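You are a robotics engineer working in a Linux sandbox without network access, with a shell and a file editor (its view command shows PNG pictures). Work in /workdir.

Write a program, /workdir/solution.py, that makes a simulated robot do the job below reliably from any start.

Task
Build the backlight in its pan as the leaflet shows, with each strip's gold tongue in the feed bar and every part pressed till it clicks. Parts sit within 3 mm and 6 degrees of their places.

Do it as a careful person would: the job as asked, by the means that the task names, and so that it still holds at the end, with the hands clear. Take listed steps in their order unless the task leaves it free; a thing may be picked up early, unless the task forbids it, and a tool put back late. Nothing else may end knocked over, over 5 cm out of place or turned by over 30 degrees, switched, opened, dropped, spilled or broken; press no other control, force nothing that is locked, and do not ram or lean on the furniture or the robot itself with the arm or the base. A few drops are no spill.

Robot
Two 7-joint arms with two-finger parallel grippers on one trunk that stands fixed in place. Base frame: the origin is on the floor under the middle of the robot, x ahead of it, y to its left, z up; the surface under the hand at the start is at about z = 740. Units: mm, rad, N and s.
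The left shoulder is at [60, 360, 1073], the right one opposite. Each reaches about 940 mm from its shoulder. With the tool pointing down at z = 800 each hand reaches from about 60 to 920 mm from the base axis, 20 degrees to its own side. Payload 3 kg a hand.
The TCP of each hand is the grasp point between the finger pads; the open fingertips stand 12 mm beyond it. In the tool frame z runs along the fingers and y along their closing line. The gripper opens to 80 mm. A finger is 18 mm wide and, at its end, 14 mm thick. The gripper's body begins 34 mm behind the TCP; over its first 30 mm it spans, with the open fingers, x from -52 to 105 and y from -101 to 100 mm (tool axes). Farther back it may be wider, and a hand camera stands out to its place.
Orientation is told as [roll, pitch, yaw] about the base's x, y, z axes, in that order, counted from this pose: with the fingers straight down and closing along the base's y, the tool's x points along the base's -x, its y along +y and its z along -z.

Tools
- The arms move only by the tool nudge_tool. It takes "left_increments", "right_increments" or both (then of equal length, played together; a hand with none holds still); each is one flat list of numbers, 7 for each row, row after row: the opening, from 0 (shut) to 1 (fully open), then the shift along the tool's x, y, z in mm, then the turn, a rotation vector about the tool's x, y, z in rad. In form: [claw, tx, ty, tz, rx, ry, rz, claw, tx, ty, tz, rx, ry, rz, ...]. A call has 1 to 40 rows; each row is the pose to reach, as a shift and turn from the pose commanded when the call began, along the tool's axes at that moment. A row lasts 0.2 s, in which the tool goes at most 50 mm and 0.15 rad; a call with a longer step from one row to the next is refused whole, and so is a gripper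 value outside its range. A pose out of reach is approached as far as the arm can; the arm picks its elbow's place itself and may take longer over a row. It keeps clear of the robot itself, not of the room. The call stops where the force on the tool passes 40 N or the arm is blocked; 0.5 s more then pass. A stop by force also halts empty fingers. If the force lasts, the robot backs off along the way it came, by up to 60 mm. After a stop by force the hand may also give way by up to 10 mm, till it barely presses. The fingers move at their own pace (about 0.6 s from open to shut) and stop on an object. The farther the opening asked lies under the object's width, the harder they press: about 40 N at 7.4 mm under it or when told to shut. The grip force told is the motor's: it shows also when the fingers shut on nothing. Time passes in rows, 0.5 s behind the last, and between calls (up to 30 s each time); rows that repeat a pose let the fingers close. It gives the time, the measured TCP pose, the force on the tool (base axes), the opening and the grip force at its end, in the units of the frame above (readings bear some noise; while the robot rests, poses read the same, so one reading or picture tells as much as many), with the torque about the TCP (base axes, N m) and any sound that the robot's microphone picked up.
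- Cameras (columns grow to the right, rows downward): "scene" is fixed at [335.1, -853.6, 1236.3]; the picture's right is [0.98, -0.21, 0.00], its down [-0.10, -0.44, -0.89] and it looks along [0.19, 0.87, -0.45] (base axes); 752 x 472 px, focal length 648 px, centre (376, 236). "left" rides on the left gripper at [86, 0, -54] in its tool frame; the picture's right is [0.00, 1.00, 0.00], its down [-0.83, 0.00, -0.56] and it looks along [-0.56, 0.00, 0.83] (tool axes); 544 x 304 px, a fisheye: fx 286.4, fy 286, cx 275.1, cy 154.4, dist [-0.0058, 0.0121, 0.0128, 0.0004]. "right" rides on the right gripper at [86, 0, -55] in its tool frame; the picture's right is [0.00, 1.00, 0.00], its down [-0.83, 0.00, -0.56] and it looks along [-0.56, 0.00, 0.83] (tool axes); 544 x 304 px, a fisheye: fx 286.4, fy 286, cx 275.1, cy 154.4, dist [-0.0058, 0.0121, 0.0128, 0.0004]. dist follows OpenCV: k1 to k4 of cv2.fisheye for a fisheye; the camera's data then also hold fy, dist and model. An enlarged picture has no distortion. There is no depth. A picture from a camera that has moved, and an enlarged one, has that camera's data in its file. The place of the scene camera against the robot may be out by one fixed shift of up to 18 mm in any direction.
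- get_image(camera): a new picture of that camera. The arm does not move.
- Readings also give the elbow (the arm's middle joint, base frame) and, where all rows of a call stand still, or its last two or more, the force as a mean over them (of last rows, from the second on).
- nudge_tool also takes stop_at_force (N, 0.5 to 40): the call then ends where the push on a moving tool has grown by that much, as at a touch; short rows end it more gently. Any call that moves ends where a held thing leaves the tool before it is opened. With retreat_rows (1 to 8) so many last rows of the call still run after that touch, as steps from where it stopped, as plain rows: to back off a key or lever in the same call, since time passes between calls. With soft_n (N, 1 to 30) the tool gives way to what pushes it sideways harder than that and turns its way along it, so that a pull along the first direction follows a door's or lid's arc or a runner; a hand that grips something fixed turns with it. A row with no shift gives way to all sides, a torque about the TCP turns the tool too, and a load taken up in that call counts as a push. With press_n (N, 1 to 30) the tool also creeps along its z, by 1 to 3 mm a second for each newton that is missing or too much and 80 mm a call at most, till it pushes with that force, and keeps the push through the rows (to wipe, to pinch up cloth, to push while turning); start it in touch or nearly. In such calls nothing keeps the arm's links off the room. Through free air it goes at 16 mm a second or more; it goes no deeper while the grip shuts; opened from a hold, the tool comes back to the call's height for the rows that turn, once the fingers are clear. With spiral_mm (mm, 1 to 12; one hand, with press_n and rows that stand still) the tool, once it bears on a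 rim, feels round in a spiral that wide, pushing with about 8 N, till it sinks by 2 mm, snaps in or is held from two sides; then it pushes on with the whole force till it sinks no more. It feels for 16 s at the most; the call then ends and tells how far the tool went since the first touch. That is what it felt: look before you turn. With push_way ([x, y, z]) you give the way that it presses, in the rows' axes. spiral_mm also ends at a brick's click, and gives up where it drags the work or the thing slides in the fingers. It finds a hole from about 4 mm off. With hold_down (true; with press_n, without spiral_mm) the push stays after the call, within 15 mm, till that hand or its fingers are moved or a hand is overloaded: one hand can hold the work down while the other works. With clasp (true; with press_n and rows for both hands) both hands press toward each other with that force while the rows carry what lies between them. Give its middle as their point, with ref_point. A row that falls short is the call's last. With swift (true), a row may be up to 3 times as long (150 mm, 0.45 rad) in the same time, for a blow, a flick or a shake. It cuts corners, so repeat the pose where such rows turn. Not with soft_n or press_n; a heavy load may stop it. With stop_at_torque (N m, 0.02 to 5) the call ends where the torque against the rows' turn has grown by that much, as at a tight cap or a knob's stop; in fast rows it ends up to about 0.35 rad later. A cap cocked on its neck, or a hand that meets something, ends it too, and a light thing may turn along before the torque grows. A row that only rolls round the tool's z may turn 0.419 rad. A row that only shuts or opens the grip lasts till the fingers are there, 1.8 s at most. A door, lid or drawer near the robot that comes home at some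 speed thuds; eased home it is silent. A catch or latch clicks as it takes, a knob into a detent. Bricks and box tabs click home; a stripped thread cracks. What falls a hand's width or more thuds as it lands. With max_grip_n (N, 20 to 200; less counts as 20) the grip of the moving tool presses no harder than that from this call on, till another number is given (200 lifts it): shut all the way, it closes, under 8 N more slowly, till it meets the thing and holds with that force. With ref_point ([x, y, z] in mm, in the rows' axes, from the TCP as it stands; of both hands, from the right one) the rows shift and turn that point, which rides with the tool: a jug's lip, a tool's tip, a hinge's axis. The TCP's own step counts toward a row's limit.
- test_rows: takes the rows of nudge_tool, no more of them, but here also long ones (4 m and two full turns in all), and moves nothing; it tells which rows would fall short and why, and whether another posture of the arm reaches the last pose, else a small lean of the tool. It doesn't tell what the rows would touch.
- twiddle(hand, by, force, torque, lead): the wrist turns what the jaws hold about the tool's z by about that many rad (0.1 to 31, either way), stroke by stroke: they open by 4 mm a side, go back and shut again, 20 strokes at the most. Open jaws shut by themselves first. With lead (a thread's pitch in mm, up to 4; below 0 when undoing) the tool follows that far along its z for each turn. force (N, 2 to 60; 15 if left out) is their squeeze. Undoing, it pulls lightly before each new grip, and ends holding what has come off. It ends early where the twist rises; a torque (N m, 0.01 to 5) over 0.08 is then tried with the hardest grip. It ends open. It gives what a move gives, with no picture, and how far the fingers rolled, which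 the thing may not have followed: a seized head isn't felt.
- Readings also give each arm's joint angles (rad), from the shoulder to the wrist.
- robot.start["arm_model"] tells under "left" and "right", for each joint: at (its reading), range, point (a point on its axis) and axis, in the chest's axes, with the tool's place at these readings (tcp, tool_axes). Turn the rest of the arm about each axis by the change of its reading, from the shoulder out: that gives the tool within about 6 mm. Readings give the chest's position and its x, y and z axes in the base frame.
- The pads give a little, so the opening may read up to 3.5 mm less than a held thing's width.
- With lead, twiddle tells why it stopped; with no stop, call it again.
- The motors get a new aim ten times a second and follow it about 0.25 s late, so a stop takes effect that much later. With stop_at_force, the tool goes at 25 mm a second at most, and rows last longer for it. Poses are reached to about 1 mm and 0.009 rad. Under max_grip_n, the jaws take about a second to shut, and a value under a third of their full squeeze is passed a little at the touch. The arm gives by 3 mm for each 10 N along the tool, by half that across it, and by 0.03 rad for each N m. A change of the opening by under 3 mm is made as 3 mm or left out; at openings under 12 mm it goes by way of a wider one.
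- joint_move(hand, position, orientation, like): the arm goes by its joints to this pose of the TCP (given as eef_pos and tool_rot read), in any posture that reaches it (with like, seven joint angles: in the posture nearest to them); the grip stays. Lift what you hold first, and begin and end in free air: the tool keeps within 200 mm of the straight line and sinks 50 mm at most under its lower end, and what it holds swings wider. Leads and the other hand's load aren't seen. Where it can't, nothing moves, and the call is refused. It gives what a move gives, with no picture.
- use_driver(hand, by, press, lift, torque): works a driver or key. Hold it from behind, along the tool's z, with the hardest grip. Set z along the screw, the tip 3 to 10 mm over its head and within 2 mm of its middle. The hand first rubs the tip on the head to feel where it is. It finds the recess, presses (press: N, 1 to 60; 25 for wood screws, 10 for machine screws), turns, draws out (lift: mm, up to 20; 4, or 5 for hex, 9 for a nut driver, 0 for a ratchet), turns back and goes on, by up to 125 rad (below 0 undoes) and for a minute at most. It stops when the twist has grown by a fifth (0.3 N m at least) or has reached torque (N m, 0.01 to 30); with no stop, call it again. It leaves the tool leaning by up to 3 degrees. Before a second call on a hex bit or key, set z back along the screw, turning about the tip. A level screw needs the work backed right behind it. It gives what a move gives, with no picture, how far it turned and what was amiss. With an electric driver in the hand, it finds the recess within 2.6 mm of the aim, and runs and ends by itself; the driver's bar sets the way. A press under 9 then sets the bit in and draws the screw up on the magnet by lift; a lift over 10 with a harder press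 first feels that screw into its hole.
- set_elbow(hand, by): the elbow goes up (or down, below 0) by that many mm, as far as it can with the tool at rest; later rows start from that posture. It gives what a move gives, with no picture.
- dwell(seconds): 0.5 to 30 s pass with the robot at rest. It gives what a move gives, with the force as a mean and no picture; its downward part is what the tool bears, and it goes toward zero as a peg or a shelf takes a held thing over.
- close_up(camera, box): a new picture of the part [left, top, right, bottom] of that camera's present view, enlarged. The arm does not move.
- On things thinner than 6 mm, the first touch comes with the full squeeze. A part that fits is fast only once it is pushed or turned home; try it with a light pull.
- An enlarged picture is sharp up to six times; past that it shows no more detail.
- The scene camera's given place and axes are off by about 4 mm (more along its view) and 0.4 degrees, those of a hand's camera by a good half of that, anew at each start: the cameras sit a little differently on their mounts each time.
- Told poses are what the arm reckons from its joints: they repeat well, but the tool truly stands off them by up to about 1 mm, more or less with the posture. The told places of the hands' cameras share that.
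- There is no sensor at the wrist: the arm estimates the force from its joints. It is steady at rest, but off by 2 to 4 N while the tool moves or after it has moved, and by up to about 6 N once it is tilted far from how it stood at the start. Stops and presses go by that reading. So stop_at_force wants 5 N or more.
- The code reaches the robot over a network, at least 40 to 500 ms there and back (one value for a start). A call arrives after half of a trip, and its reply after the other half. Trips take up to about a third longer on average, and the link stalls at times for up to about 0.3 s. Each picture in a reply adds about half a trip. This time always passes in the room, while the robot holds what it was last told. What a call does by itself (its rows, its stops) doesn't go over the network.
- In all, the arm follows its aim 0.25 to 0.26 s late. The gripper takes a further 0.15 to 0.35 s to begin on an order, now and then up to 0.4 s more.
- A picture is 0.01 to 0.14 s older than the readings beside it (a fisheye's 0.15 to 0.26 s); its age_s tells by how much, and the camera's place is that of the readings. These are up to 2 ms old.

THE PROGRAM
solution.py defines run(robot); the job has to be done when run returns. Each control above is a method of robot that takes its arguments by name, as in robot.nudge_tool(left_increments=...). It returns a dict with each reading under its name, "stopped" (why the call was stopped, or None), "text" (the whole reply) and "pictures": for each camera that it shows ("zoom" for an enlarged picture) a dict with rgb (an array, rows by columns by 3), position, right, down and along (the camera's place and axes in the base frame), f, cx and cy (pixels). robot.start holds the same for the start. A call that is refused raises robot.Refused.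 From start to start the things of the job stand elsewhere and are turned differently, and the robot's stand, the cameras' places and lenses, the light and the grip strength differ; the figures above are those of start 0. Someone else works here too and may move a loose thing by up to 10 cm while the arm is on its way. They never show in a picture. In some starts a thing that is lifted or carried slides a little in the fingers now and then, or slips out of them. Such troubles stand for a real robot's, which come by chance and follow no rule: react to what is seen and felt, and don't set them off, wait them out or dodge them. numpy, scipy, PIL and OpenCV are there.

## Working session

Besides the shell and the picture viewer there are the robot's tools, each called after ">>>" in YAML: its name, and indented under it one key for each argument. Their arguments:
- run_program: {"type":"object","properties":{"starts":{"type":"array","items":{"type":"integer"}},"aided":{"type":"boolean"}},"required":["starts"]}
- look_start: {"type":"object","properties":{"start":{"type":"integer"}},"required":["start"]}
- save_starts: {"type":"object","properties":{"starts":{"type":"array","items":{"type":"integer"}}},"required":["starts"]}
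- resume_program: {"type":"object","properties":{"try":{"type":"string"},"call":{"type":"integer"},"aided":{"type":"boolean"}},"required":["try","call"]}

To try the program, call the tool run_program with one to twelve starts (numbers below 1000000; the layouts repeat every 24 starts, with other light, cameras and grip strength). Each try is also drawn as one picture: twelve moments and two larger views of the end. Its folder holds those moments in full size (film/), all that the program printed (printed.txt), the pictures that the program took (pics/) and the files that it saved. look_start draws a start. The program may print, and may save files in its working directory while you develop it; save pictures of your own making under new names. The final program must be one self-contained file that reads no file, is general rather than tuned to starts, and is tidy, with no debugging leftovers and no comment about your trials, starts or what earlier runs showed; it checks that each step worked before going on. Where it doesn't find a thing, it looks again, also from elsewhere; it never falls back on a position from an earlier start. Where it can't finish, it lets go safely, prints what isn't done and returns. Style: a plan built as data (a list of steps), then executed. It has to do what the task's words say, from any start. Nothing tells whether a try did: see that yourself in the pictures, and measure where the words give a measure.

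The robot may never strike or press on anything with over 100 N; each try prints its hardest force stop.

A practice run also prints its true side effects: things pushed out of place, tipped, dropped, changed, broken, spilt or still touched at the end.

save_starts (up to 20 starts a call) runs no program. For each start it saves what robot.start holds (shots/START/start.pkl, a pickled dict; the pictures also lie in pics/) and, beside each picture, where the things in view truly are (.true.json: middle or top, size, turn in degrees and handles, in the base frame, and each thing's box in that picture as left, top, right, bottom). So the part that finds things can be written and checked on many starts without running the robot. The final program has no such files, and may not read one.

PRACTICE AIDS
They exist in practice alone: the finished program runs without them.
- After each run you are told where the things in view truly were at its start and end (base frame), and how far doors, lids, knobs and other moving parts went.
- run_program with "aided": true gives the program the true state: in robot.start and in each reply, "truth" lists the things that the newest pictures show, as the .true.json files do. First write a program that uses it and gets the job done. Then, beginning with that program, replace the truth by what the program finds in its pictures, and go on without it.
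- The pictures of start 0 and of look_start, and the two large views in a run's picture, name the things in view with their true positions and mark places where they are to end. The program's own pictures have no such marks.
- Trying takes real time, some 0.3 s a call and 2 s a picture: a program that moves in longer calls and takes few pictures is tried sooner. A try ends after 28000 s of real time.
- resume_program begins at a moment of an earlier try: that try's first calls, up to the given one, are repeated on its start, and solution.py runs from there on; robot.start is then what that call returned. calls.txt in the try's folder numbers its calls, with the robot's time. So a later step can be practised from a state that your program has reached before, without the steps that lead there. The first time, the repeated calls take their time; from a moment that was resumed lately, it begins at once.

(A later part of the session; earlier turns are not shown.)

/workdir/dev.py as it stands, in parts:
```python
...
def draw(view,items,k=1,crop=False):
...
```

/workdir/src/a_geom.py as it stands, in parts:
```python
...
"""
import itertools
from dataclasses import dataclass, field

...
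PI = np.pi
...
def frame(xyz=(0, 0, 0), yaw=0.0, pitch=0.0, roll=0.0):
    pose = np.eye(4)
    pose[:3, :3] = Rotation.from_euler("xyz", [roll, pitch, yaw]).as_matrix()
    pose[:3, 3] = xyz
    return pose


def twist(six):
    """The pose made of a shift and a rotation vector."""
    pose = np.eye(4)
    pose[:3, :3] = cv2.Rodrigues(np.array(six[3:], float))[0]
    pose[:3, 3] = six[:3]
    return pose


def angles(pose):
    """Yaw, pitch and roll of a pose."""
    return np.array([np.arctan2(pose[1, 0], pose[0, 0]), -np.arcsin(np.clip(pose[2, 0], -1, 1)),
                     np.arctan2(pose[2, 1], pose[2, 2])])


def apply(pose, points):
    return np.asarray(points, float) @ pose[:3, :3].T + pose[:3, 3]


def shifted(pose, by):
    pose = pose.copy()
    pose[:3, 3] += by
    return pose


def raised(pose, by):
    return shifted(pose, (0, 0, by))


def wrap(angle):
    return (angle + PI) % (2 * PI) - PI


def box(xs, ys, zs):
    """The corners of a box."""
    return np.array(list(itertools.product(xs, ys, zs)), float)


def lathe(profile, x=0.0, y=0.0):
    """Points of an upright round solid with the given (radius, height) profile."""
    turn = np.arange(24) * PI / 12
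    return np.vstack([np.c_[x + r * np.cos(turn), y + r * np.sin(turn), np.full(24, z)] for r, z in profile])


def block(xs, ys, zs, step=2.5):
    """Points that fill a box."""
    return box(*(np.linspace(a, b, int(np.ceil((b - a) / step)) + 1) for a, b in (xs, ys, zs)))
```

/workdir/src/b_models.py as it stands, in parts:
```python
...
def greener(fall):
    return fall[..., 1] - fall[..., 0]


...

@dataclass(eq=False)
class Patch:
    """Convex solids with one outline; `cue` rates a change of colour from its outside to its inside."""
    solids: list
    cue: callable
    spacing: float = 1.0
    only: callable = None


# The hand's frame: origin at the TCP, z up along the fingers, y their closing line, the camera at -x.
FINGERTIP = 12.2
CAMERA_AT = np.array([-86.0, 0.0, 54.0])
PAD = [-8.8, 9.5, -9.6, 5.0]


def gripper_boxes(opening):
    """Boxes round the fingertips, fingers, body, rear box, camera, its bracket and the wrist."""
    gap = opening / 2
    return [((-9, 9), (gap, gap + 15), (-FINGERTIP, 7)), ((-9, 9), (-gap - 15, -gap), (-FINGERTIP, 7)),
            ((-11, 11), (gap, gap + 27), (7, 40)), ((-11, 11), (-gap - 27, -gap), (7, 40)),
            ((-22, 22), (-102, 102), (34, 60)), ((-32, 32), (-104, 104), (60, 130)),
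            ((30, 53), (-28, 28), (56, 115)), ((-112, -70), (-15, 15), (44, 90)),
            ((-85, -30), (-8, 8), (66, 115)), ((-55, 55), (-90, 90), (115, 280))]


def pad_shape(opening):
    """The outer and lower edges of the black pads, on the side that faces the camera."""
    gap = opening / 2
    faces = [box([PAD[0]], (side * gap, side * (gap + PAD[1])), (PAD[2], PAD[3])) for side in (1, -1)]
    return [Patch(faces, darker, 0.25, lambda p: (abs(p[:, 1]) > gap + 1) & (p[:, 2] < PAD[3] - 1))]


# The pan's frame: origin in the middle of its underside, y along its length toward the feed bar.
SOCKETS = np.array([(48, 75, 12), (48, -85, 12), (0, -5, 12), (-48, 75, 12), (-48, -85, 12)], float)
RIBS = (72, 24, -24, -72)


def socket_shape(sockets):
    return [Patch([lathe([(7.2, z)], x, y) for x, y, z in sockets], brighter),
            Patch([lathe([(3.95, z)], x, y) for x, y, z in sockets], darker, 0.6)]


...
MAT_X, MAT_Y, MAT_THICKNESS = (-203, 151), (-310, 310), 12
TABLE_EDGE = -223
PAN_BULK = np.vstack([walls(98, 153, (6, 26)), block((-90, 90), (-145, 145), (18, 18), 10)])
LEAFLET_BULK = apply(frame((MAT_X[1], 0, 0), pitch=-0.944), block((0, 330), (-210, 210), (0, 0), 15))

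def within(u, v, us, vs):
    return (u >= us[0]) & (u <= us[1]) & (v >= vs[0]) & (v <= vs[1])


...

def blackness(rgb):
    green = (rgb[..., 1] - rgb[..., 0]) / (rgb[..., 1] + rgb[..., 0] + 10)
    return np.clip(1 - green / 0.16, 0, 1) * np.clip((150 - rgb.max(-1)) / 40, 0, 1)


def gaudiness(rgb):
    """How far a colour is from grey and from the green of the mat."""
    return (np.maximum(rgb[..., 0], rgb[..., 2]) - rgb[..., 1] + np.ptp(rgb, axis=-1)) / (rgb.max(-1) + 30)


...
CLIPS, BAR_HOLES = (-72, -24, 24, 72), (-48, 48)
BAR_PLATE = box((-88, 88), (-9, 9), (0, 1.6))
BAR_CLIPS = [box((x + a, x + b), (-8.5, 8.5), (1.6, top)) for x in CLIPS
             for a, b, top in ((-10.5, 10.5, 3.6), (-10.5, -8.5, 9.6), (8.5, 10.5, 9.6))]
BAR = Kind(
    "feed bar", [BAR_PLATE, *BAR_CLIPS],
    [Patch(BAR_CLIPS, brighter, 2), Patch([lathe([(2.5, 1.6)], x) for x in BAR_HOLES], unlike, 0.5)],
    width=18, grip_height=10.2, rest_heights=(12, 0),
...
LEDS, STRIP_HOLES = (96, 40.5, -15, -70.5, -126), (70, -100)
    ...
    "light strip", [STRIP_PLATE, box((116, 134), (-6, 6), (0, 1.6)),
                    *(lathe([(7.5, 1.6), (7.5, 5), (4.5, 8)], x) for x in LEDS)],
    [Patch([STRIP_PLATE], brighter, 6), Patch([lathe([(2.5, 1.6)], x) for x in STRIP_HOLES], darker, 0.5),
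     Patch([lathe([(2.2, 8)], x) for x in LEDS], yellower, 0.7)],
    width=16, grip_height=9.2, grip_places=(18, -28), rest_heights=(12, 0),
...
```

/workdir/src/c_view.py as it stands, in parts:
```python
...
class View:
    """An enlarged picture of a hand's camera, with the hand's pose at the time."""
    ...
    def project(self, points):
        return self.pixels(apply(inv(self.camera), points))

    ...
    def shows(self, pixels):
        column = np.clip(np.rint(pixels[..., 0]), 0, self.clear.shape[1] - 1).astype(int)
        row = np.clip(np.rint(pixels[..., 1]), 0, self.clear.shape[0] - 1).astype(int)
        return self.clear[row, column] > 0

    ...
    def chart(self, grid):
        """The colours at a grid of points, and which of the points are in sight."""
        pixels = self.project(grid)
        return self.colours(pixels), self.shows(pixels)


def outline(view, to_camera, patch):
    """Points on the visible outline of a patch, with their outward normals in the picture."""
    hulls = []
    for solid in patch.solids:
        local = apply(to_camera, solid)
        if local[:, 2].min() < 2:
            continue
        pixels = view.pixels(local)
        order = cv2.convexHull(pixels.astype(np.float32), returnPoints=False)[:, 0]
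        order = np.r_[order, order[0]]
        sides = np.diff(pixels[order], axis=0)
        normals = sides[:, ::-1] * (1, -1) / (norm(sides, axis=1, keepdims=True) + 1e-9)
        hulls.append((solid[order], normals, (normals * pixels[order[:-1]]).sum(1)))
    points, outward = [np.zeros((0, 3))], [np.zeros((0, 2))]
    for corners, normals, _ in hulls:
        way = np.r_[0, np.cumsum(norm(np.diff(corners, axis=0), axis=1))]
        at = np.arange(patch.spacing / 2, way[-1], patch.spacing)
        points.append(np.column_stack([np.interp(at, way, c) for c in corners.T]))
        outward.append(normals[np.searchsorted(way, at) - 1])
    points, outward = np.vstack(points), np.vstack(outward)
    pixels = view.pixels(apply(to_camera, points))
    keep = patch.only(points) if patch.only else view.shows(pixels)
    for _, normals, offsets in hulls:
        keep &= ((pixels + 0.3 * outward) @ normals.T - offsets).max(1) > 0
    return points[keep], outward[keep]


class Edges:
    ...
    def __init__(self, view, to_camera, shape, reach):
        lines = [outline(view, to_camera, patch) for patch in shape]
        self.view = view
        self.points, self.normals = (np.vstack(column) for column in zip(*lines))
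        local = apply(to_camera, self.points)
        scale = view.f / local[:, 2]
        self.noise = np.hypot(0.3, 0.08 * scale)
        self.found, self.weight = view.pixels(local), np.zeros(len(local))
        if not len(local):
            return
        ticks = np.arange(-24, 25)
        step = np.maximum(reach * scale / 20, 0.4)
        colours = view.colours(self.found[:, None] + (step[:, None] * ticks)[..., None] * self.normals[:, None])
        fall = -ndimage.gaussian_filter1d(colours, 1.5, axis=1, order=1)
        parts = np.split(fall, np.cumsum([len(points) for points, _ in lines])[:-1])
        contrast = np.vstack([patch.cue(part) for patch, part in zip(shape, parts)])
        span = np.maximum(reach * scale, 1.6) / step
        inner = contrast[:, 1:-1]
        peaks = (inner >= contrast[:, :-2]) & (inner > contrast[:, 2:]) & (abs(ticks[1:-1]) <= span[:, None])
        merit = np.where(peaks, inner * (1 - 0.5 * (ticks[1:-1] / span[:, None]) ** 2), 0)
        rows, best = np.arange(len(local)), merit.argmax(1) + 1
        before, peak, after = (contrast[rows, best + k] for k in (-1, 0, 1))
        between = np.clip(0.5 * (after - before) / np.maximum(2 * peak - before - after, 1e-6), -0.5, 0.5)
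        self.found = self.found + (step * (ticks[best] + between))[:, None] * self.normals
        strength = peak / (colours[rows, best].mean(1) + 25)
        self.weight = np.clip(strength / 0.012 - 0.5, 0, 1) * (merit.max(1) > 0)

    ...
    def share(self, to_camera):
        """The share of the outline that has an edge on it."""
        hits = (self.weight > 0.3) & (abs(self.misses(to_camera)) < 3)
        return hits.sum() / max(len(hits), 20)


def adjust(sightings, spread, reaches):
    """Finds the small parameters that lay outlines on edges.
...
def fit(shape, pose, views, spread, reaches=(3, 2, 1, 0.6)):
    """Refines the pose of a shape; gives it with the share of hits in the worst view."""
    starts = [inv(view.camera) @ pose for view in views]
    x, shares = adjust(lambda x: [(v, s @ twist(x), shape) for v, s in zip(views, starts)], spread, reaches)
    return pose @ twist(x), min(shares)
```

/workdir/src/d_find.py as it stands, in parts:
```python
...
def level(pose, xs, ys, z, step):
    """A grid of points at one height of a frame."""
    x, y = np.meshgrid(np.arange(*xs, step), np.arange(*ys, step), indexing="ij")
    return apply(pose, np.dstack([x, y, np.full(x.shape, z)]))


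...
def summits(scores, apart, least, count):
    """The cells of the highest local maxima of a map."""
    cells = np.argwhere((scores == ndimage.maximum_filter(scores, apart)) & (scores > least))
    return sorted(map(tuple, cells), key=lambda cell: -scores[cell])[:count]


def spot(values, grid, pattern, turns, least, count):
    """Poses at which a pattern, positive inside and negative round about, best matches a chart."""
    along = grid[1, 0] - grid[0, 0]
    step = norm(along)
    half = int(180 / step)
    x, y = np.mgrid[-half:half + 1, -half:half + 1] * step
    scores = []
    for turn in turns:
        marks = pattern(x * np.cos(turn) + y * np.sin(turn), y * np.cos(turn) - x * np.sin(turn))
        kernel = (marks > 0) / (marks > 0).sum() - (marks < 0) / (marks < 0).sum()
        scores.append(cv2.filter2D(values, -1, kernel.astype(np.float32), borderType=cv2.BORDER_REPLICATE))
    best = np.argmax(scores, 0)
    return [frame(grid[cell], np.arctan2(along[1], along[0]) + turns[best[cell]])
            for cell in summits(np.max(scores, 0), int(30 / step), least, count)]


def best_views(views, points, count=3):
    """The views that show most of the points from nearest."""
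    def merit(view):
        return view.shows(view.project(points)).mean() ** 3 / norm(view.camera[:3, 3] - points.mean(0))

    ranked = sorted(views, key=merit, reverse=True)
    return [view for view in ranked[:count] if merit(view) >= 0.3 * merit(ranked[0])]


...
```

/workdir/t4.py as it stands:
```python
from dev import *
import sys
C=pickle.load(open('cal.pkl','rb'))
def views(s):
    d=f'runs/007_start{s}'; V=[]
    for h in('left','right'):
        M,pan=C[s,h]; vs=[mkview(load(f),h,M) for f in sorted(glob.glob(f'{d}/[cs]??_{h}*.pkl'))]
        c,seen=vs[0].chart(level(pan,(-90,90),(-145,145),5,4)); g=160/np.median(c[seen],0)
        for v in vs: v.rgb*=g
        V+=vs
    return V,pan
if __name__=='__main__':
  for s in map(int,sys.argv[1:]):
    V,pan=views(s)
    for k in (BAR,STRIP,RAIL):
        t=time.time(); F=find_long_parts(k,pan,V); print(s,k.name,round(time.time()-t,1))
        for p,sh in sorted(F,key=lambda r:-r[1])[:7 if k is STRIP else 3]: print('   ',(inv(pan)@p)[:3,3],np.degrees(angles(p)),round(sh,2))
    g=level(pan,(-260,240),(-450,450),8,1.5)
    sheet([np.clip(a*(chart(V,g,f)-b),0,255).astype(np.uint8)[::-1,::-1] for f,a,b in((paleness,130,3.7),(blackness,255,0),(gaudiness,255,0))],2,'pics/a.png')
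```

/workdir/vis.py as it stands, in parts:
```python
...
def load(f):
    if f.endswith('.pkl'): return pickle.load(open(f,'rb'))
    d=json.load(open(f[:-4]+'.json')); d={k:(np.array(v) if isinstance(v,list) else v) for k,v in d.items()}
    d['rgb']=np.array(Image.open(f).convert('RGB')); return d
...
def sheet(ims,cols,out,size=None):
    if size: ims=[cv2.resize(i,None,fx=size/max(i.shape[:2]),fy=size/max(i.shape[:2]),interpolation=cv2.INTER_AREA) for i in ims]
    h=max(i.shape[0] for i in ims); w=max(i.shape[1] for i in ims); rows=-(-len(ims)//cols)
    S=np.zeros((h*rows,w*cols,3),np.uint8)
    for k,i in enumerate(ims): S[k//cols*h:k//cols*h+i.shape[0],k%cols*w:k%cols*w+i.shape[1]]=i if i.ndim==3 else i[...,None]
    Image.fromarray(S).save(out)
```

```bash
cd /workdir && python3 - <<'E'
import re
s=open('src/b_models.py').read()
s=s.replace("(-8.5, 8.5), (1.6, top)","(-8.1, 8.1), (1.6, top)").replace("((-10.5, 10.5, 3.6), (-10.5, -8.5, 9.6), (8.5, 10.5, 9.6))","((-9.5, 9.5, 2.6), (-9.5, -7.4, 9.4), (7.4, 9.5, 9.4))")
s=s.replace("lathe([(2.5, 1.6)], x) for x in BAR_HOLES","lathe([(2.55, 1.4)], x) for x in BAR_HOLES").replace("lathe([(2.5, 1.6)], x) for x in STRIP_HOLES], darker, 0.5","lathe([(2.45, 0.9)], x) for x in STRIP_HOLES], darker, 0.7")
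s=s.replace("lathe([(2.2, 8)], x)","lathe([(2.2, 6.7)], x)").replace("[(7.5, 1.6), (7.5, 5), (4.5, 8)]","[(7.5, 1.6), (7.5, 4.5), (5, 6.7)]")
open('src/b_models.py','w').write(s)
E
python3 t4.py 13 2 9 20
```

```text
13 feed bar 4.2
    [-167.34  130.37   12.49] [90.03 -0.03  0.1 ] 0.79
    [-31.89 286.82  11.31] [ 0.09  0.19 -0.42] 0.43
    [ 14.12 286.9   11.2 ] [180.    -0.05   0.37] 0.4
13 light strip 3.1
    [  3.11 240.83  12.42] [-0.04  0.1  -0.66] 0.7
    [  2.55 286.76  12.51] [180.    -0.09   0.55] 0.68
    [   4.19 -194.04   12.39] [-0.12 -0.01  0.12] 0.56
    [-107.5   194.62   12.15] [-179.98   -0.24    0.06] 0.39
    [-107.72  286.62   12.54] [179.99   0.05   0.12] 0.37
    [  5.64 195.06  12.19] [-0.    0.2  -0.54] 0.32
    [ -78.51 -193.95   12.19] [-0.1   0.15  0.25] 0.28
13 end rail 1.4
    [   2.12 -287.82   -0.06] [-0.18  0.04 -0.18] 0.71
    [   2.25 -241.92   -0.84] [-0.05  0.41 -0.1 ] 0.57
    [ 36.6  318.48   5.15] [-0.71 -0.15  0.15] 0.52
2 feed bar 3.5
    [-165.59  130.11   12.62] [90.05  0.04  0.1 ] 0.77
    [ 63.84 288.46   0.23] [ 0.15 -0.01  0.09] 0.55
    [ 19.62 285.94  12.15] [179.99   0.09   0.03] 0.46
2 light strip 3.0
    [  4.52 286.56  10.76] [-179.88   -0.39    0.01] 0.9
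    [  4.6  240.09  12.55] [ 0.01 -0.03 -0.37] 0.77
    [   4.   -194.2    13.18] [-0.01  0.    0.7 ] 0.68
    [-76.32 194.16  12.57] [ 0.04  0.05 -0.02] 0.45
    [  5.27 287.77   5.9 ] [179.9    0.49   0.11] 0.43
    [  4.15 194.08  12.54] [ 0.01  0.05 -0.26] 0.38
    [ 88.45 194.12  13.25] [ 0.04 -0.08 -0.29] 0.37
2 end rail 1.2
    [   2.15 -242.09   -0.47] [0.03 0.38 0.01] 0.65
    [  66.75 -279.8     0.79] [4.18 0.23 0.14] 0.63
    [ 57.54 316.75  -0.06] [ 0.03  0.09 -0.03] 0.58
9 feed bar 4.0
    [-166.84  129.62   11.5 ] [90.01  0.12  0.2 ] 0.79
    [  36.65 -193.88   10.97] [-179.96   -0.18   -0.13] 0.4
    [ -11.62 -193.95   11.24] [-179.95   -0.18    0.04] 0.4
9 light strip 3.0
    [  3.79 240.01  12.77] [ 0.1  -0.04 -0.22] 0.72
    [   4.4  -193.96   12.57] [0.07 0.16 0.18] 0.67
    [  3.3  285.7   12.89] [-180.      0.11    0.22] 0.67
    [  3.95 194.22  12.66] [ 0.07  0.01 -0.32] 0.41
    [  3.9  285.66  13.19] [ 0.04 -0.14 -0.3 ] 0.39
    [-107.18  285.74   12.73] [179.99   0.04   0.12] 0.38
    [-107.65  194.03   12.43] [179.99   0.07   0.15] 0.37
9 end rail 1.4
    [  11.15 -288.05    0.13] [176.15  -0.17   0.25] 0.86
    [  47.78 -290.48    0.09] [176.17  -0.07   0.15] 0.72
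    [100.8    6.36   3.85] [90.22 -0.1  -0.73] 0.56
20 feed bar 3.6
    [-163.98  131.09   13.84] [90.07 -0.17  0.02] 0.86
    [-163.95  179.09   14.  ] [90.09  0.11 -0.01] 0.51
    [ 20.6  286.8   11.63] [ 0.18 -0.   -0.06] 0.47
20 light strip 2.8
    [  5.63 287.29  10.66] [-179.73   -0.32    0.07] 0.89
    [  4.81 194.58  11.96] [-179.81   -0.25    0.28] 0.67
    [  6.23 240.76  11.86] [ 0.21  0.21 -0.34] 0.66
    [   4.24 -193.95   13.26] [0.24 0.1  0.64] 0.61
    [-209.77  -63.09   11.94] [90.2  -0.02 -0.01] 0.36
    [-212.38  -36.35    0.38] [90.24  0.03  0.05] 0.35
    [-77.3  240.72  12.18] [ 0.23 -0.04  0.  ] 0.34
20 end rail 1.3
    [   2.31 -287.75    0.55] [ 0.38 -0.01  0.09] 0.73
    [   2.35 -241.87   -0.25] [ 0.35 -0.1  -0.2 ] 0.59
    [ 69.74 317.48   0.21] [ 0.18 -0.05  0.  ] 0.58
```

```bash
cd /workdir && python3 - <<'E'
s=open('src/b_models.py').read()
s=s.replace("""    only: callable = None

""","""    only: callable = None
    on_hand: bool = False

""",1)
s=s.replace("(p[:, 2] < PAD[3] - 1))]","(p[:, 2] < PAD[3] - 1), True)]")
i=s.index("@dataclass(eq=False)\nclass Kind")
s=s[:i]+'''@dataclass(eq=False)
class Kind:
    """A kind of part. Its frame has the origin under its middle, x along it and z up."""
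    name: str
    solids: list
    shape: list
    width: float
    grips: list
    press_at: tuple
    turns: tuple = (0, PI)
    let_go_above: float = -3.0
    rest_heights: tuple = (0,)
    feature: callable = paleness
    pattern: callable = None

    @functools.cached_property
    def bulk(self):
        return np.vstack([block(*zip(solid.min(0), solid.max(0)), 6) if len(solid) == 8 else solid[::2]
                          for solid in self.solids])


CLIPS, BAR_HOLES = (-72, -24, 24, 72), (-48, 48)
BAR_PLATE = box((-88, 88), (-9, 9), (0, 1.6))
BAR_CLIPS = [box((x + a, x + b), (-8.1, 8.1), (1.6, top)) for x in CLIPS
             for a, b, top in ((-9.5, 9.5, 2.6), (-9.5, -7.4, 9.4), (7.4, 9.5, 9.4))]
BAR = Kind(
    "feed bar", [BAR_PLATE, *BAR_CLIPS],
    [Patch(BAR_CLIPS, brighter, 2)],
    width=18, grips=[frame((0, 0, 10.2), yaw) for yaw in (0, PI)], press_at=(0, 0, 1.6), let_go_above=3,
    rest_heights=(12, 0),
    pattern=lambda u, v: within(u, v, (-96, 96), (-17, 17)) * np.where((abs(u % 48 - 24) < 10) & (abs(v) < 9), 1, -1))

LEDS, STRIP_HOLES = (96, 40.5, -15, -70.5, -126), (70, -100)
STRIP_PLATE = box((-134, 116), (-8, 8), (0, 1.6))
STRIP = Kind(
    "light strip", [STRIP_PLATE, box((116, 134), (-6, 6), (0, 1.6)),
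                    *(lathe([(7.5, 1.6), (7.5, 4.5), (5, 6.7)], x) for x in LEDS)],
    [Patch([STRIP_PLATE], brighter, 6), Patch([lathe([(2.45, 0.9)], x) for x in STRIP_HOLES], darker, 0.7),
     Patch([lathe([(2.2, 6.7)], x) for x in LEDS], yellower, 0.7)],
    width=16, grips=[frame((x, 0, 9.2), yaw) for x in (18, -28) for yaw in (0, PI)], press_at=(14, 0, 1.6),
    turns=(0,), rest_heights=(12, 0),
    pattern=lambda u, v: 2 * within(u, v, (-134, 116), (-8, 8)) - 1 * within(u, v, (-146, 128), (-14, 14)))

RAIL_BODY = box((-94.5, 94.5), (-6.85, 6.85), (0, 12))
RAIL = Kind(
    "end rail", [RAIL_BODY],
    [Patch([RAIL_BODY], blacker, 3, lambda p: abs(p[:, 0]) < 94),
     Patch([RAIL_BODY], blacker, 0.7, lambda p: abs(p[:, 0]) > 94)],
    width=13.7, grips=[frame(yaw=yaw) @ frame((x, 0, 15)) for x in (-20, -45) for yaw in (0, PI)],
    press_at=(0, 0, 12), feature=blackness,
    pattern=lambda u, v: 2 * within(u, v, (-95, 95), (-8, 8)) - 1 * within(u, v, (-110, 110), (-15, 15)))

ROUND = tuple(np.arange(24) * PI / 12)
PIN_SOLIDS = [lathe([(1.3, 0), (2.5, 2), (2.5, 7)]), lathe([(6.5, 7), (6.5, 16.5), (3, 18.5)]),
              lathe([(3, 18.5), (1.3, 22)])]
PIN_MIDDLE = frame((0, 0, 11.7))
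PIN = Kind("support pin", PIN_SOLIDS, [Patch(PIN_SOLIDS, brighter, 0.6)], width=13,
           grips=[frame((0, 0, 21.2), yaw) for yaw in ROUND], press_at=(0, 0, 22), turns=ROUND)

HOLDER_TOP = 9
HOLDER_BODY = lathe([(7, 0), (7, HOLDER_TOP)])
HOLDER_SHAPE = [Patch([HOLDER_BODY], lambda fall: -greener(fall)), Patch([lathe([(3.9, HOLDER_TOP)])], darker, 0.6)]


@dataclass(eq=False)
class Part:
    kind: Kind
    pose: np.ndarray


'''
open('src/b_models.py','w').write(s)
s=open('src/a_geom.py').read()
s=s.replace("import itertools","import functools\nimport itertools").replace("dataclass, field","dataclass, replace")
s=s.replace('''def angles(pose):''','''def turn_of(pose):
    return Rotation.from_matrix(pose[:3, :3]).as_rotvec()


def angles(pose):''')
open('src/a_geom.py','w').write(s)
s=open('src/c_view.py').read()
s=s.replace("""    keep = patch.only(points) if patch.only else view.shows(pixels)
""","""    keep = (view.shows(pixels) | patch.on_hand) & (patch.only(points) if patch.only else True)
""")
s=s.replace("""        self.view = view
        self.points""","""        self.view, self.cuts = view, np.cumsum([len(points) for points, _ in lines])[:-1]
        self.points""")
s=s.replace("""        parts = np.split(fall, np.cumsum([len(points) for points, _ in lines])[:-1])
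        contrast = np.vstack([patch.cue(part) for patch, part in zip(shape, parts)])""","""        contrast = np.vstack([patch.cue(part) for patch, part in zip(shape, np.split(fall, self.cuts))])""")
s=s.replace("""        return hits.sum() / max(len(hits), 20)""","""        return np.mean([part.mean() for part in np.split(hits, self.cuts) if len(part) >= 10] or [0])""")
s=s.replace("gives it with the share of hits in the worst view","gives it with the share of its outline that lies on edges").replace("min(shares)","np.mean(shares)")
open('src/c_view.py','w').write(s)
s=open('src/d_find.py').read()
i=s.index("def best_views")
s=s[:i]+'''def best_views(views, points, count=2):
    """The views that show most of the points, from near and from above."""
    def merit(view):
        ray = view.camera[:3, 3] - points.mean(0)
        return view.shows(view.project(points)).mean() ** 3 * ray[2] ** 2 / norm(ray) ** 3

    ranked = sorted(views, key=merit, reverse=True)
    return [view for view in ranked[:count] if merit(view) >= 0.4 * merit(ranked[0])]


def find_pan(views):
    """The rough pose of the pan: a grey oblong with green mat all round it."""
    def pattern(u, v):
        return 1 * within(u, v, (-98, 98), (-153, 153)) + within(u, v, (-110, 110), (-165, 165)) \\
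            - within(u, v, (-135, 135), (-183, 183))

    grid = level(np.eye(4), (250, 950), (-500, 500), MAT_HEIGHT + 13, 4)
    values = chart(views, grid, greyness)
    return next((raised(pose, -13) for pose in spot(values, grid, pattern, np.linspace(-0.5, 0.5, 21), 0.45, 1)), None)


def find_sockets(view, pan):
    """The pose of the pan from its five sockets, near a rough pose."""
    def pattern(u, v):
        radius = np.min([np.hypot(u - x, v - y) for x, y, _ in SOCKETS], 0)
        return 1 * ((radius > 4) & (radius < 7)) - (radius < 2.8)

    grid = level(pan, (-100, 100), (-130, 130), 12, 0.7)
    poses = spot(chart([view], grid, paleness), grid, pattern, np.linspace(-0.12, 0.12, 21), 0.25, 1)
    return next((raised(pose, -12) for pose in poses), None)


def apart(parts, taken):
    """Those of the parts, taken in turn, that do not lie where another one does."""
    kept = []
    for part in parts:
        bulk = cKDTree(apply(part.pose, part.kind.bulk)[:, :2])
        if all((cKDTree(apply(other.pose, other.kind.bulk)[:, :2]).query(bulk.data)[0] < 5).mean() < 0.25
               for other in taken + kept):
            kept.append(part)
    return kept


def find_long_parts(kind, pan, views):
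    """Bars, strips or rails, the best match first."""
    found = []
    top = kind.shape[0].solids[0][:, 2].max()
    middle = frame(kind.solids[0].mean(0))
    for height in kind.rest_heights:
        grid = level(pan, (MAT_X[0] - 30, MAT_X[1] + 90), (MAT_Y[0] - 30, MAT_Y[1] + 30), height + top, 2)
        for guess in spot(chart(views, grid, kind.feature), grid, kind.pattern, np.arange(60) * PI / 60, 0.4, 8):
            guess = raised(guess, -top)
            chosen = best_views(views, apply(guess, kind.bulk))
            found += [fit(kind.shape, start, chosen, (8, 3, 1, 0.01, 0.01, 0.03), (10, 5, 3, 1.5, 0.8))
                      for start in (guess, guess @ middle @ frame(yaw=PI) @ inv(middle))[:3 - len(kind.turns)]]
    DEBUG(kind.name, pan, found)
    return [Part(kind, pose) for pose, share in sorted(found, key=lambda result: -result[1]) if share > 0.55]


def blobs(views, pan, feature, height, least, count):
    """Places on and before the mat where a spot of a pin's size stands out, with how much it does."""
    grid = level(pan, (TABLE_EDGE - 20, MAT_X[1] + 40), (MAT_Y[0] - 30, MAT_Y[1] + 30), height, 1.5)
    values = chart(views, grid, feature)
    smooth = ndimage.gaussian_filter(values, 1)
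    around = [ndimage.shift(smooth, (9.5 * np.cos(a), 9.5 * np.sin(a)), order=0, mode="nearest") for a in ROUND[::2]]
    scores = ndimage.gaussian_filter(values, 2.2) - np.sort(around, 0)[-2]
    return [(grid[cell], scores[cell]) for cell in summits(scores, 11, least, count)]


def find_pins(pan, views):
    """Likely places of pins, the likeliest first; each is taken to stand until it is seen from near."""
    found = [blob for height in (12, 5, 6 - MAT_THICKNESS) for blob in blobs(views, pan, paleness, height, 0.1, 25)]
    DEBUG("pin", pan, [(frame(p), s) for p, s in found])
    return [Part(PIN, frame(place) @ inv(PIN_MIDDLE)) for place, _ in sorted(found, key=lambda blob: -blob[1])]


def find_holders(pan, views):
    guesses = [frame(place - (0, 0, 6)) for place, _ in blobs(views, pan, blackness, 6, 0.3, 8)]
    fits = [fit(HOLDER_SHAPE, guess, best_views(views, apply(guess, HOLDER_BODY)), (3, 3, 0.3, 0, 0, 0))
            for guess in guesses]
    DEBUG("holder", pan, fits)
    return [pose for pose, share in fits if share > 0.6]


def find_clutter(pan, views):
    """Points that fill the coloured things beside the mat: slim ones count as tall, wide ones as low."""
    grid = level(pan, (TABLE_EDGE, 200), (-440, 440), 5 - MAT_THICKNESS, 6)
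    beside = abs(apply(inv(pan), grid)[..., 1]) > MAT_Y[1]
    charts = [view.chart(grid) for view in views]
    gaudy = np.all([(gaudiness(colours) > 0.4) | ~seen for colours, seen in charts], 0)
    labels, count = ndimage.label(gaudy & beside & np.any([seen for _, seen in charts], 0))
    feet = [grid[labels == label] for label in range(1, count + 1)]
    return np.vstack([np.zeros((0, 3))] + [foot + (0, 0, z) for foot in feet if len(foot) > 2
                                           for z in (np.arange(15, 110, 15) if len(foot) < 90 else (35,))])


'''
s=s.replace("half = int(180 / step)","half = int(230 / step)")
s=s.replace("""        kernel = (marks > 0)""","""        spare = half - abs(np.argwhere(marks) - half).max(0)
        marks = marks[spare[0]:len(marks) - spare[0], spare[1]:len(marks) - spare[1]]
        kernel = (marks > 0)""")
open('src/d_find.py','w').write(s)
s=open('src/b_models.py').read()
s=s.replace('''def blackness(rgb):
    green = (rgb[..., 1] - rgb[..., 0]) / (rgb[..., 1] + rgb[..., 0] + 10)
    return np.clip(1 - green / 0.16, 0, 1) * np.clip((150 - rgb.max(-1)) / 40, 0, 1)''','''def greyness(rgb):
    """0 for the green of the mat, 1 for what has no green tint."""
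    return np.clip(1 - (rgb[..., 1] - rgb[..., 0]) / (rgb[..., 1] + rgb[..., 0] + 10) / 0.16, 0, 1)


def blackness(rgb):
    return greyness(rgb) * np.clip((150 - rgb.max(-1)) / 40, 0, 1)''')
s=s.replace("TABLE_EDGE = -223\n","TABLE_EDGE = -223\nMAT_HEIGHT = 740 + MAT_THICKNESS\n")
open('src/b_models.py','w').write(s)
E
cat > src/e_arm.py <<'E'
# ---------------------------------------------------------------- one arm

class Trouble(Exception):
    """Something went wrong that another attempt may mend."""


class Arm:
    """Moves one hand and takes its pictures. `pose` is where it is, `aim` where it is told to be."""

    def __init__(self, robot, side):
        self.robot, self.side, self.sign = robot, side, 1 if side == "left" else -1
        self.shoulder = np.add(robot.start["chest position"], robot.start["arm_model"][side]["point"][0])
        self.parking = frame((340, 480 * self.sign, 1050))
        self.clicks = 0
        self.read(robot.start)
        self.aim, self.opening = self.pose, 80
        self.lens = robot.start["pictures"][side]
        camera = np.eye(4)
        camera[:3] = np.column_stack([self.lens[key] for key in ("right", "down", "along", "position")])
        self.mount, self.gain = inv(self.pose) @ camera, np.ones(3)

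    def read(self, reply):
        self.pose = frame(reply[self.side + "_eef_pos"], *reply[self.side + "_tool_rot"][::-1])
        self.width = reply[self.side + "_gripper_width"]
        self.clicks += any(sound in str(reply.get("heard")) for sound in ("snap", "click"))

    def easy_yaw(self, pose):
        """The yaw that has the wrist in the middle of its range."""
        x, y, _ = pose[:3, 3] - self.shoulder
        return np.arctan2(y, x) - self.sign * PI / 4

    def strain(self, pose):
        """A cost that grows as the arm nears full stretch or the end of the wrist's range."""
        stretch = norm((apply(pose, (0, 0, 200)) - self.shoulder)[:2])
        roll = abs(wrap(angles(pose)[0] - self.easy_yaw(pose)))
        return (max(stretch - 700, 0) / 45) ** 2 + (max(roll - 2.2, 0) / 0.25) ** 2

    def way(self, goals, stride=45, turn=0.13, start=None):
        """Poses along straight lines through the goals; the wrist turns within its range."""
        def coordinates(pose):
            yaw, pitch, roll = angles(pose)
            return np.r_[pose[:3, 3], self.easy_yaw(pose) + wrap(yaw - self.easy_yaw(pose)), pitch, roll]

        poses = []
        ends = [coordinates(pose) for pose in (self.aim if start is None else start, *goals)]
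        for a, b in zip(ends, ends[1:]):
            count = int(max(norm((b - a)[:3]) / stride, norm((b - a)[3:]) / turn)) + 1
            poses += [frame(c[:3], *c[3:]) for c in np.linspace(a, b, count + 1)[1:]]
        return poses

    def rows(self, poses):
        numbers = []
        for pose in poses:
            change = inv(self.aim) @ pose
            numbers += [self.opening / 80, *(change[:3, 3] * (-1, 1, -1)), *(turn_of(change) * (-1, 1, -1))]
        return {self.side + "_increments": [float(number) for number in numbers]}

    def reaches(self, goals):
        return "every row is in reach" in self.robot.test_rows(**self.rows(self.way(goals, 400, 1.0)))["text"]

    def move(self, *goals, stride=45, rest=0, opening=None):
        self.opening = self.opening if opening is None else opening
        poses = self.way(goals, stride) + [goals[-1]] * rest
        while poses:
            call, poses = poses[:22], poses[22:]
            reply = self.robot.nudge_tool(**self.rows(call))
            self.read(reply)
            off = inv(call[-1]) @ self.pose
            astray = reply["stopped"] or norm(off[:3, 3]) > 6 or norm(turn_of(off)) > 0.05
            self.aim = self.pose if astray else call[-1]
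            if reply["stopped"]:
                raise Trouble(f"the {self.side} arm was stopped: {reply['stopped']}")

    def set_fingers(self, opening):
        self.move(self.aim, rest=3, opening=opening)

    def settle(self, goal, tolerance=0.3):
        """Corrects the aim till the hand really stands at the goal."""
        for _ in range(4):
            error = inv(self.pose) @ goal
            if norm(error[:3, 3] * (1, 1, 0.5)) < tolerance and norm(turn_of(error)) < tolerance / 60:
                return
            self.move(self.aim @ error, stride=8, rest=2)

    def feel_down(self, depth, force, stride=2.0):
        """Goes down till the push grows by `force`; tells whether it did within `depth`."""
        reply = self.robot.nudge_tool(**self.rows(self.way([raised(self.aim, -depth)], stride)), stop_at_force=force)
        self.read(reply)
        self.aim = raised(self.aim, self.pose[2, 3] - self.aim[2, 3] if reply["stopped"] else -depth)
        return bool(reply["stopped"])

    def look(self, at=None, radius=25):
        """A wide view, or one of what lies within `radius` of a point."""
        height, width = self.lens["rgb"].shape[:2]
        centre, half = np.array([self.lens["cx"], height / 2]), 185
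        if at is not None:
            ray = apply(inv(self.pose @ self.mount), at)
            bearing = ray[:2] / norm(ray[:2]) * np.arctan2(norm(ray[:2]), ray[2])
            centre = np.clip((self.lens["cx"], self.lens["cy"]) + self.lens["f"] * bearing, 0, (width, height))
            half = self.lens["f"] * np.arctan(radius / norm(ray))
        frame_box = np.clip([centre - half, centre + half], 0, (width, height)).round().astype(int).ravel().tolist()
        picture = self.robot.close_up(camera=self.side, box=frame_box)["pictures"]["zoom"]
        return View(picture, self.pose, self.mount, self.width, self.gain)


E
cat > src/f_bench.py <<'E'
# ---------------------------------------------------------------- the workbench

def eye(camera_place, yaw=0.0, lean=0.0):
    """The pose of a hand whose camera is at the given place."""
    return frame(camera_place, yaw, lean) @ frame(-CAMERA_AT)


def clearance(pose, boxes, points):
    """The least distance from boxes in a hand's frame to any of the points; negative inside."""
    local = apply(inv(pose), points)
    gaps = [np.maximum(low - local, local - high) for low, high in np.transpose(boxes, (0, 2, 1))]
    return min((norm(np.maximum(gap, 0), axis=1) + np.minimum(gap.max(1), 0)).min(initial=99) for gap in gaps)


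class Bench:
    """What is known of the things on the bench, and how the arms get about among them."""

    def __init__(self, robot):
        self.arms = [Arm(robot, "right"), Arm(robot, "left")]
        self.active = self.pan = None
        self.loose, self.seated, self.holders, self.clutter = [], [], [], np.zeros((0, 3))

    def obstacles(self, but=None):
        return np.vstack([apply(self.pan, PAN_BULK), apply(self.pan, LEAFLET_BULK), self.clutter,
                          *(apply(pose, HOLDER_BODY) for pose in self.holders),
                          *(apply(part.pose, part.kind.bulk) for part in self.loose if part is not but)])

    def travel(self, arm, goal, **how):
        """Goes up, across and down, as low as is safe."""
        obstacles = self.obstacles()
        obstacles = obstacles[obstacles[:, 2] > self.pan[2, 3] + 20]
        for height in self.pan[2, 3] + np.arange(62, 300, 20):
            up, over = (raised(pose, max(height - pose[2, 3], 0)) for pose in (arm.aim, goal))
            if all(clearance(pose, gripper_boxes(80), obstacles) > 15 for pose in arm.way([over], 30, 0.2, up)):
                break
        arm.move(up, over, goal, **how)

    def use(self, arm):
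        """Parks the arm that worked last, unless it is this one."""
        if self.active not in (None, arm):
            self.travel(self.active, self.active.parking)
        self.active = arm

    def view_from(self, arm, place, yaw=0.0, lean=0.0):
        self.use(arm)
        self.travel(arm, self.pan @ eye(place, yaw, lean), rest=2, opening=80)
        return arm.look()

    def locate_pan(self):
        for arm in self.arms:
            arm.move(shifted(arm.aim, (min(400 - arm.aim[0, 3], 0), 0, 20)), arm.parking)
        for arm, y in itertools.product(self.arms, (-40, 150, -200)):
            arm.move(frame((470, y, 1070), pitch=0.1), rest=2)
            view = arm.look()
            view.rgb *= finger_gain(view)
            self.pan = find_pan([view])
            if self.pan is not None:
                self.active = arm
                return
            arm.move(arm.parking)
        raise Trouble("the pan is not to be seen")

    def calibrate(self, arm):
        """Finds how the camera sits on the hand, its colour balance, and the pan's exact pose."""
        side = arm.sign
        views = [self.view_from(arm, *where) for where in (
            ((0, 130 * side, 170), -side * PI / 2), ((-60, 0, 210), 0, 0.3),
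            ((-70, -110 * side, 170), side), ((-120, 0, 170),))]
        pads, sockets = pad_shape(arm.width), socket_shape(SOCKETS)
        x, _ = adjust(lambda x: [(view, inv(arm.mount @ twist(x)), pads) for view in views[1::2]],
                      (3, 3, 3, 0.003, 0.003, 0.003), (6, 4, 2, 1, 0.6))
        mount = arm.mount @ twist(x)
        views[1].camera = views[1].hand_pose @ mount
        pan = find_sockets(views[1], self.pan)
        if pan is None:
            raise Trouble("the pan's sockets are not to be seen")

        def sightings(x):
            to_camera = inv(mount @ twist(x[:6]))
            return [(view, to_camera @ inv(view.hand_pose) @ pan @ twist(x[6:]), sockets) for view in views] \
                + [(view, to_camera, pads) for view in views[1::2]]

        x, shares = adjust(sightings, (2, 2, 2, 0.003, 0.003, 0.003, 3, 3, 3, 0, 0, 0.02), (3, 2.5, 2, 1, 0.6, 0.6))
        LOG("calibrated", arm.side, x, shares, self.pan[:3, 3], (pan @ twist(x[6:]))[:3, 3])
        if np.mean(shares) < 0.4:
            raise Trouble("the pan's sockets do not match from view to view")
        arm.mount, self.pan = mount @ twist(x[:6]), pan @ twist(x[6:])
        colours, seen = views[1].chart(level(self.pan, (-90, 90), (-145, 145), 5, 4))
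        arm.gain = arm.gain * 160 / np.median(colours[seen], 0)

    def survey(self):
        """Looks the whole mat over and lists what is loose on it."""
        views = []
        for arm in sorted(self.arms, key=lambda arm: arm is not self.active):
            views += [self.view_from(arm, (x, y * arm.sign, z), 0, lean)
                      for x, y, z, lean in ((-185, 50, 200, 0.3), (-185, 220, 200, 0.3), (-60, 240, 260, 0.4))]
        self.loose = []
        for kind in (STRIP, BAR, RAIL):
            self.loose += apart(find_long_parts(kind, self.pan, views), self.loose + self.seated)
        self.loose += apart(find_pins(self.pan, views), self.loose + self.seated)
        self.holders = find_holders(self.pan, views)
        self.clutter = find_clutter(self.pan, views)


E
cat >> src/d_find.py <<'E'
def finger_gain(view):
    """The colour balance that makes the white fingers and black pads of the open hand grey."""
    colours, _ = view.chart(apply(view.hand_pose, np.stack(
        [block((-9, -9), sorted((s * 42, s * 52)), (-8, 4), 1) for s in (1, -1)])))
    return colours.mean() / colours.mean((0, 1))


E
cat > src/z_dev.py <<'E'

# ---- development only
import pickle, time
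np.set_printoptions(precision=2, suppress=True, linewidth=200)
def LOG(*a): print(*[np.round(x, 2) if isinstance(x, (float, np.floating, np.ndarray, list)) else x for x in a])
def DEBUG(*a): pass
def six(E): return np.r_[E[:3, 3], turn_of(E) * 1e3]
_look = Arm.look; _n = [0]
def look(self, *a, **k):
    v = _look(self, *a, **k); _n[0] += 1
    pickle.dump(dict(png=cv2.imencode('.png', np.rint(v.rgb / self.gain).astype(np.uint8))[1], f=v.f, cx=v.centre[0] + .5, cy=v.centre[1] + .5, hand=v.hand_pose, mount=self.mount, opening=v.opening, gain=self.gain, side=self.side, pan=B[0].pan), open(f'v{_n[0]:03d}.pkl', 'wb'))
    return v
Arm.look = look
B = []
_init = Bench.__init__
def init(self, robot): _init(self, robot); B.append(self)
Bench.__init__ = init
E
cat > build.sh <<'E'
#!/bin/bash
# ./build.sh [extra.py]  -> development build
cd /workdir; cat src/[a-y]_*.py src/z_dev.py $1 > solution.py; python3 -m py_compile solution.py
E
chmod +x build.sh
cat > p_survey.py <<'E'
def run(robot):
    b=Bench(robot); b.locate_pan()
    for a in b.arms: b.calibrate(a)
    t=time.time(); b.survey(); print('survey',time.time()-t)
    for p in b.loose[:15]: LOG(p.kind.name,(inv(b.pan)@p.pose)[:3,3].round(),np.degrees(angles(p.pose)[0]).round())
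E
./build.sh p_survey.py
```

```text
(no output)
```

>>> run_program:
  starts: [2]

```text
start 2: the program ran to its end; ended at 70 s after 34 calls; force stops 0; side effects: none; picture: runs/011_start2/film.png
truly, at the start (base frame, mm): green feed bar middle [319.0, 40.0, 769.0], turned 0.0 degrees; short light strip middle [489.0, 104.0, 768.0], turned 0.0 degrees; short light strip middle [489.0, 150.0, 768.0], turned -180.0 degrees; short light strip middle [489.0, 196.0, 768.0], turned 0.0 degrees; short light strip middle [489.0, -284.0, 768.0], turned -180.0 degrees; white support pin middle [288.0, -9.0, 763.0], turned -94.0 degrees; white support pin middle [359.0, -244.0, 763.0], turned -108.0 degrees; white support pin middle [375.0, -360.0, 763.0], turned 87.0 degrees; white support pin middle [350.0, -144.0, 763.0], turned 156.0 degrees; white support pin middle [266.0, -224.0, 746.0], turned 88.0 degrees; black end rail middle [487.0, -332.0, 758.0], turned -90.0 degrees; black end rail middle [565.0, -369.0, 758.0], turned 94.0 degrees; backlight leaflet middle [732.0, -90.0, 885.0], turned -90.0 degrees; backlight pan middle [485.0, -90.0, 765.0], turned -90.0 degrees; screen care caddy middle [502.0, 335.0, 755.0], turned -90.0 degrees; green job board middle [557.0, -90.0, 752.0], turned -90.0 degrees
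truly, at the end (base frame, mm): green feed bar middle [319.0, 40.0, 769.0], turned 0.0 degrees; short light strip middle [489.0, 104.0, 768.0], turned 0.0 degrees; short light strip middle [489.0, 150.0, 768.0], turned -180.0 degrees; short light strip middle [489.0, 196.0, 768.0], turned 0.0 degrees; short light strip middle [489.0, -284.0, 768.0], turned -180.0 degrees; white support pin middle [288.0, -9.0, 763.0], turned -94.0 degrees; white support pin middle [359.0, -244.0, 763.0], turned -108.0 degrees; white support pin middle [375.0, -360.0, 763.0], turned 87.0 degrees; white support pin middle [350.0, -144.0, 763.0], turned 156.0 degrees; white support pin middle [266.0, -224.0, 746.0], turned 88.0 degrees; black end rail middle [487.0, -332.0, 758.0], turned -90.0 degrees; black end rail middle [565.0, -369.0, 758.0], turned 94.0 degrees; purple screen cloth middle [463.0, -500.0, 759.0], its own corners [[395.0, -409.0, 759.0], [468.0, -491.0, 741.0], [516.0, -545.0, 741.0], [492.0, -397.0, 740.0]], 24% lying open; blue screen spray middle [322.0, -440.0, 795.0], turned -90.0 degrees; orange dust blower middle [632.0, -455.0, 792.0], turned -90.0 degrees; yellow swab tube middle [318.0, -498.0, 780.0], turned -90.0 degrees
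calibrated right [-0.57  0.36 -0.11  0.    0.   -0.   -0.5   0.73  0.36  0.    0.   -0.  ] [0.84 0.87 0.92 0.89 0.98 0.79] [486. -88. 752.] [484.89 -89.88 752.36]
calibrated left [-0.25  0.09 -0.01  0.    0.   -0.   -0.    0.39 -0.18  0.    0.    0.  ] [0.81 0.87 0.88 0.93 0.99 0.99] [484.89 -89.88 752.36] [484.99 -89.99 752.18]
survey 28.123965740203857
light strip [  5. 286.  11.] -180.0
light strip [  4. 194.  11.] 180.0
light strip [   5. -193.   10.] 1.0
light strip [  6. 240.  11.] 0.0
end rail [   2. -242.   -1.] 1.0
end rail [  81. -278.   -1.] 5.0
support pin [-134.  -55.    0.] 0.0
support pin [-126. -154.    0.] 0.0
support pin [-111. -271.    0.] 0.0
support pin [-165.  200.   -7.] 0.0
support pin [-165.   59.    0.] 0.0
support pin [-219. -134.   -7.] 0.0
support pin [-165.  107.    0.] 0.0
support pin [-167.  150.    0.] 0.0
support pin [-197.   82.    0.] 0.0
```

```bash
cd /workdir && cat >> dev.py <<'E'
def LOG(*a): print(*[np.round(x, 2) if isinstance(x, (float, np.floating, np.ndarray, list)) else x for x in a])
SHOW=[0]
def DEBUG(name,pan,found):
    if SHOW[0]: print(name,' | '.join(f"{(inv(pan)@p)[:3,3].round().astype(int)} {np.degrees(angles(p)[0]):.0f} {s:.2f}" for p,s in sorted(found,key=lambda r:-r[1])[:SHOW[0]]))
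def rd(n): return glob.glob(f'/workdir/runs/{n}*' if '_' not in n else f'/workdir/runs/{n.replace("_","_start")}')[0]
def lv(run,i):
    d=pickle.load(open(f'{rd(run)}/v{i:03d}.pkl','rb')); d['rgb']=cv2.imdecode(d['png'],1)
    v=View(d,d['hand'],d['mount'],d['opening'],d['gain']); v.pan=d['pan']; v.side=d['side']; return v
def show(run,ids,cols=4,size=450):
    ims=[]
    for i in ids:
        im=draw(lv(run,i),[]); cv2.putText(im,str(i),(5,25),0,.8,(255,255,0),2); ims.append(im)
    sheet(ims,cols,'/workdir/pics/a.png',size)
E
cat > t6.py <<'E'
from dev import *
SHOW[0]=8
show('011',range(1,16),5,380)
V=[lv('011',i) for i in range(10,16)]; pan=V[0].pan
for k in (STRIP,BAR,RAIL): t=time.time(); find_long_parts(k,pan,V); print(time.time()-t)
t=time.time(); find_pins(pan,V); find_holders(pan,V); c=apply(inv(pan),find_clutter(pan,V)); print(time.time()-t,len(c))
print(c[c[:,2]>90][:,:2].round().astype(int).tolist())
E
python3 t6.py
```

```text
light strip [  5 286  11] -180 0.85 | [  4 194  11] 180 0.84 | [   5 -193   10] 1 0.83 | [ 35 286  11] 0 0.83 | [  6 240  11] 0 0.80 | [   9 -192    1] 0 0.63 | [ 11 240   1] 0 0.62 | [ 34 192   0] -0 0.55
1.945220708847046
feed bar [ 35 240  11] 0 0.71 | [ 40 240   1] 0 0.69 | [-12 240  11] 0 0.63 | [ -8 240   3] 0 0.59 | [  43 -192    0] 0 0.54 | [-27 193   3] 0 0.53 | [ 26 288   0] -0 0.53 | [-30 194  11] 0 0.53
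1.6122453212738037
end rail [   2 -242   -1] 1 0.98 | [  81 -278   -1] 5 0.90 | [-24 317   0] 0 0.41 | [ 56 318   0] -1 0.40 | [  95 -316    0] 1 0.33 | [ -92 -317    0] 1 0.32
0.6062905788421631
pin [-134  -55   12] 0 0.86 | [-126 -154   12] 0 0.85 | [-111 -271   12] 0 0.82 | [-110 -273    5] 0 0.75 | [-132  -55    5] 0 0.72 | [-165  200    5] 0 0.71 | [-165  202   12] 0 0.69 | [-165   59   12] 0 0.68
holder [-166  -82    0] 0 0.76 | [-166  -35    0] 0 0.65 | [-166 -173    0] 0 0.54 | [-166 -127    0] 0 0.54 | [-8 -3  0] 0 0.24 | [  71 -203    0] 0 0.24 | [ 92 -72   0] 0 0.21 | [67 91  0] 0 0.12
0.9043543338775635 1281
[[-199, -440], [-193, -440], [-193, -434], [-187, -440], [-187, -434], [-187, -428], [-181, -440], [-181, -434], [-181, -428], [-181, -422], [-181, -416], [-175, -440], [-175, -434], [-175, -428], [-175, -422], [-175, -416], [-175, -410], [-175, -404], [-169, -434], [-169, -428], [-169, -422], [-169, -416], [-169, -410], [-169, -404], [-169, -398], [-163, -422], [-163, -416], [-163, -410], [-163, -404], [-163, -398], [-157, -410], [-157, -404], [-193, -410], [-193, -404], [-193, -392], [-187, -404], [-187, -398], [-187, -392], [-181, -398], [-181, -392], [-175, -392], [-175, -386], [-193, 436], [-187, 430], [-187, 436], [-181, 418], [-181, 424], [-181, 430], [-181, 436], [-175, 412], [-175, 418], [-175, 424], [-175, 430], [-175, 436], [-169, 406], [-169, 412], [-169, 418], [-169, 424], [-169, 430], [-169, 436], [-163, 406], [-163, 412], [-163, 418], [-163, 424], [-157, 406], [-157, 412], [-175, -362], [-175, -356], [-175, -350], [-175, -344], [-169, -356], [-169, -350], [-169, -344], [-169, -338], [-163, -356], [-163, -350], [-163, -344], [-163, -338], [-157, -368], [-157, -362], [-157, -356], [-157, -350], [-157, -344], [-157, -338], [-151, -356], [-151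, -350], [-151, -344], [125, 340], [125, 346], [131, 340], [137, 340], [143, 340], [143, 346], [149, 346], [149, 352], [155, 352], [155, 358], [137, -356], [143, -356], [143, -350], [149, -362], [149, -356], [149, -350], [155, -362], [155, -356], [161, -362], [161, -356], [167, -362], [173, -368], [179, -368], [185, -368], [191, -374], [191, -368], [197, -374]]
```

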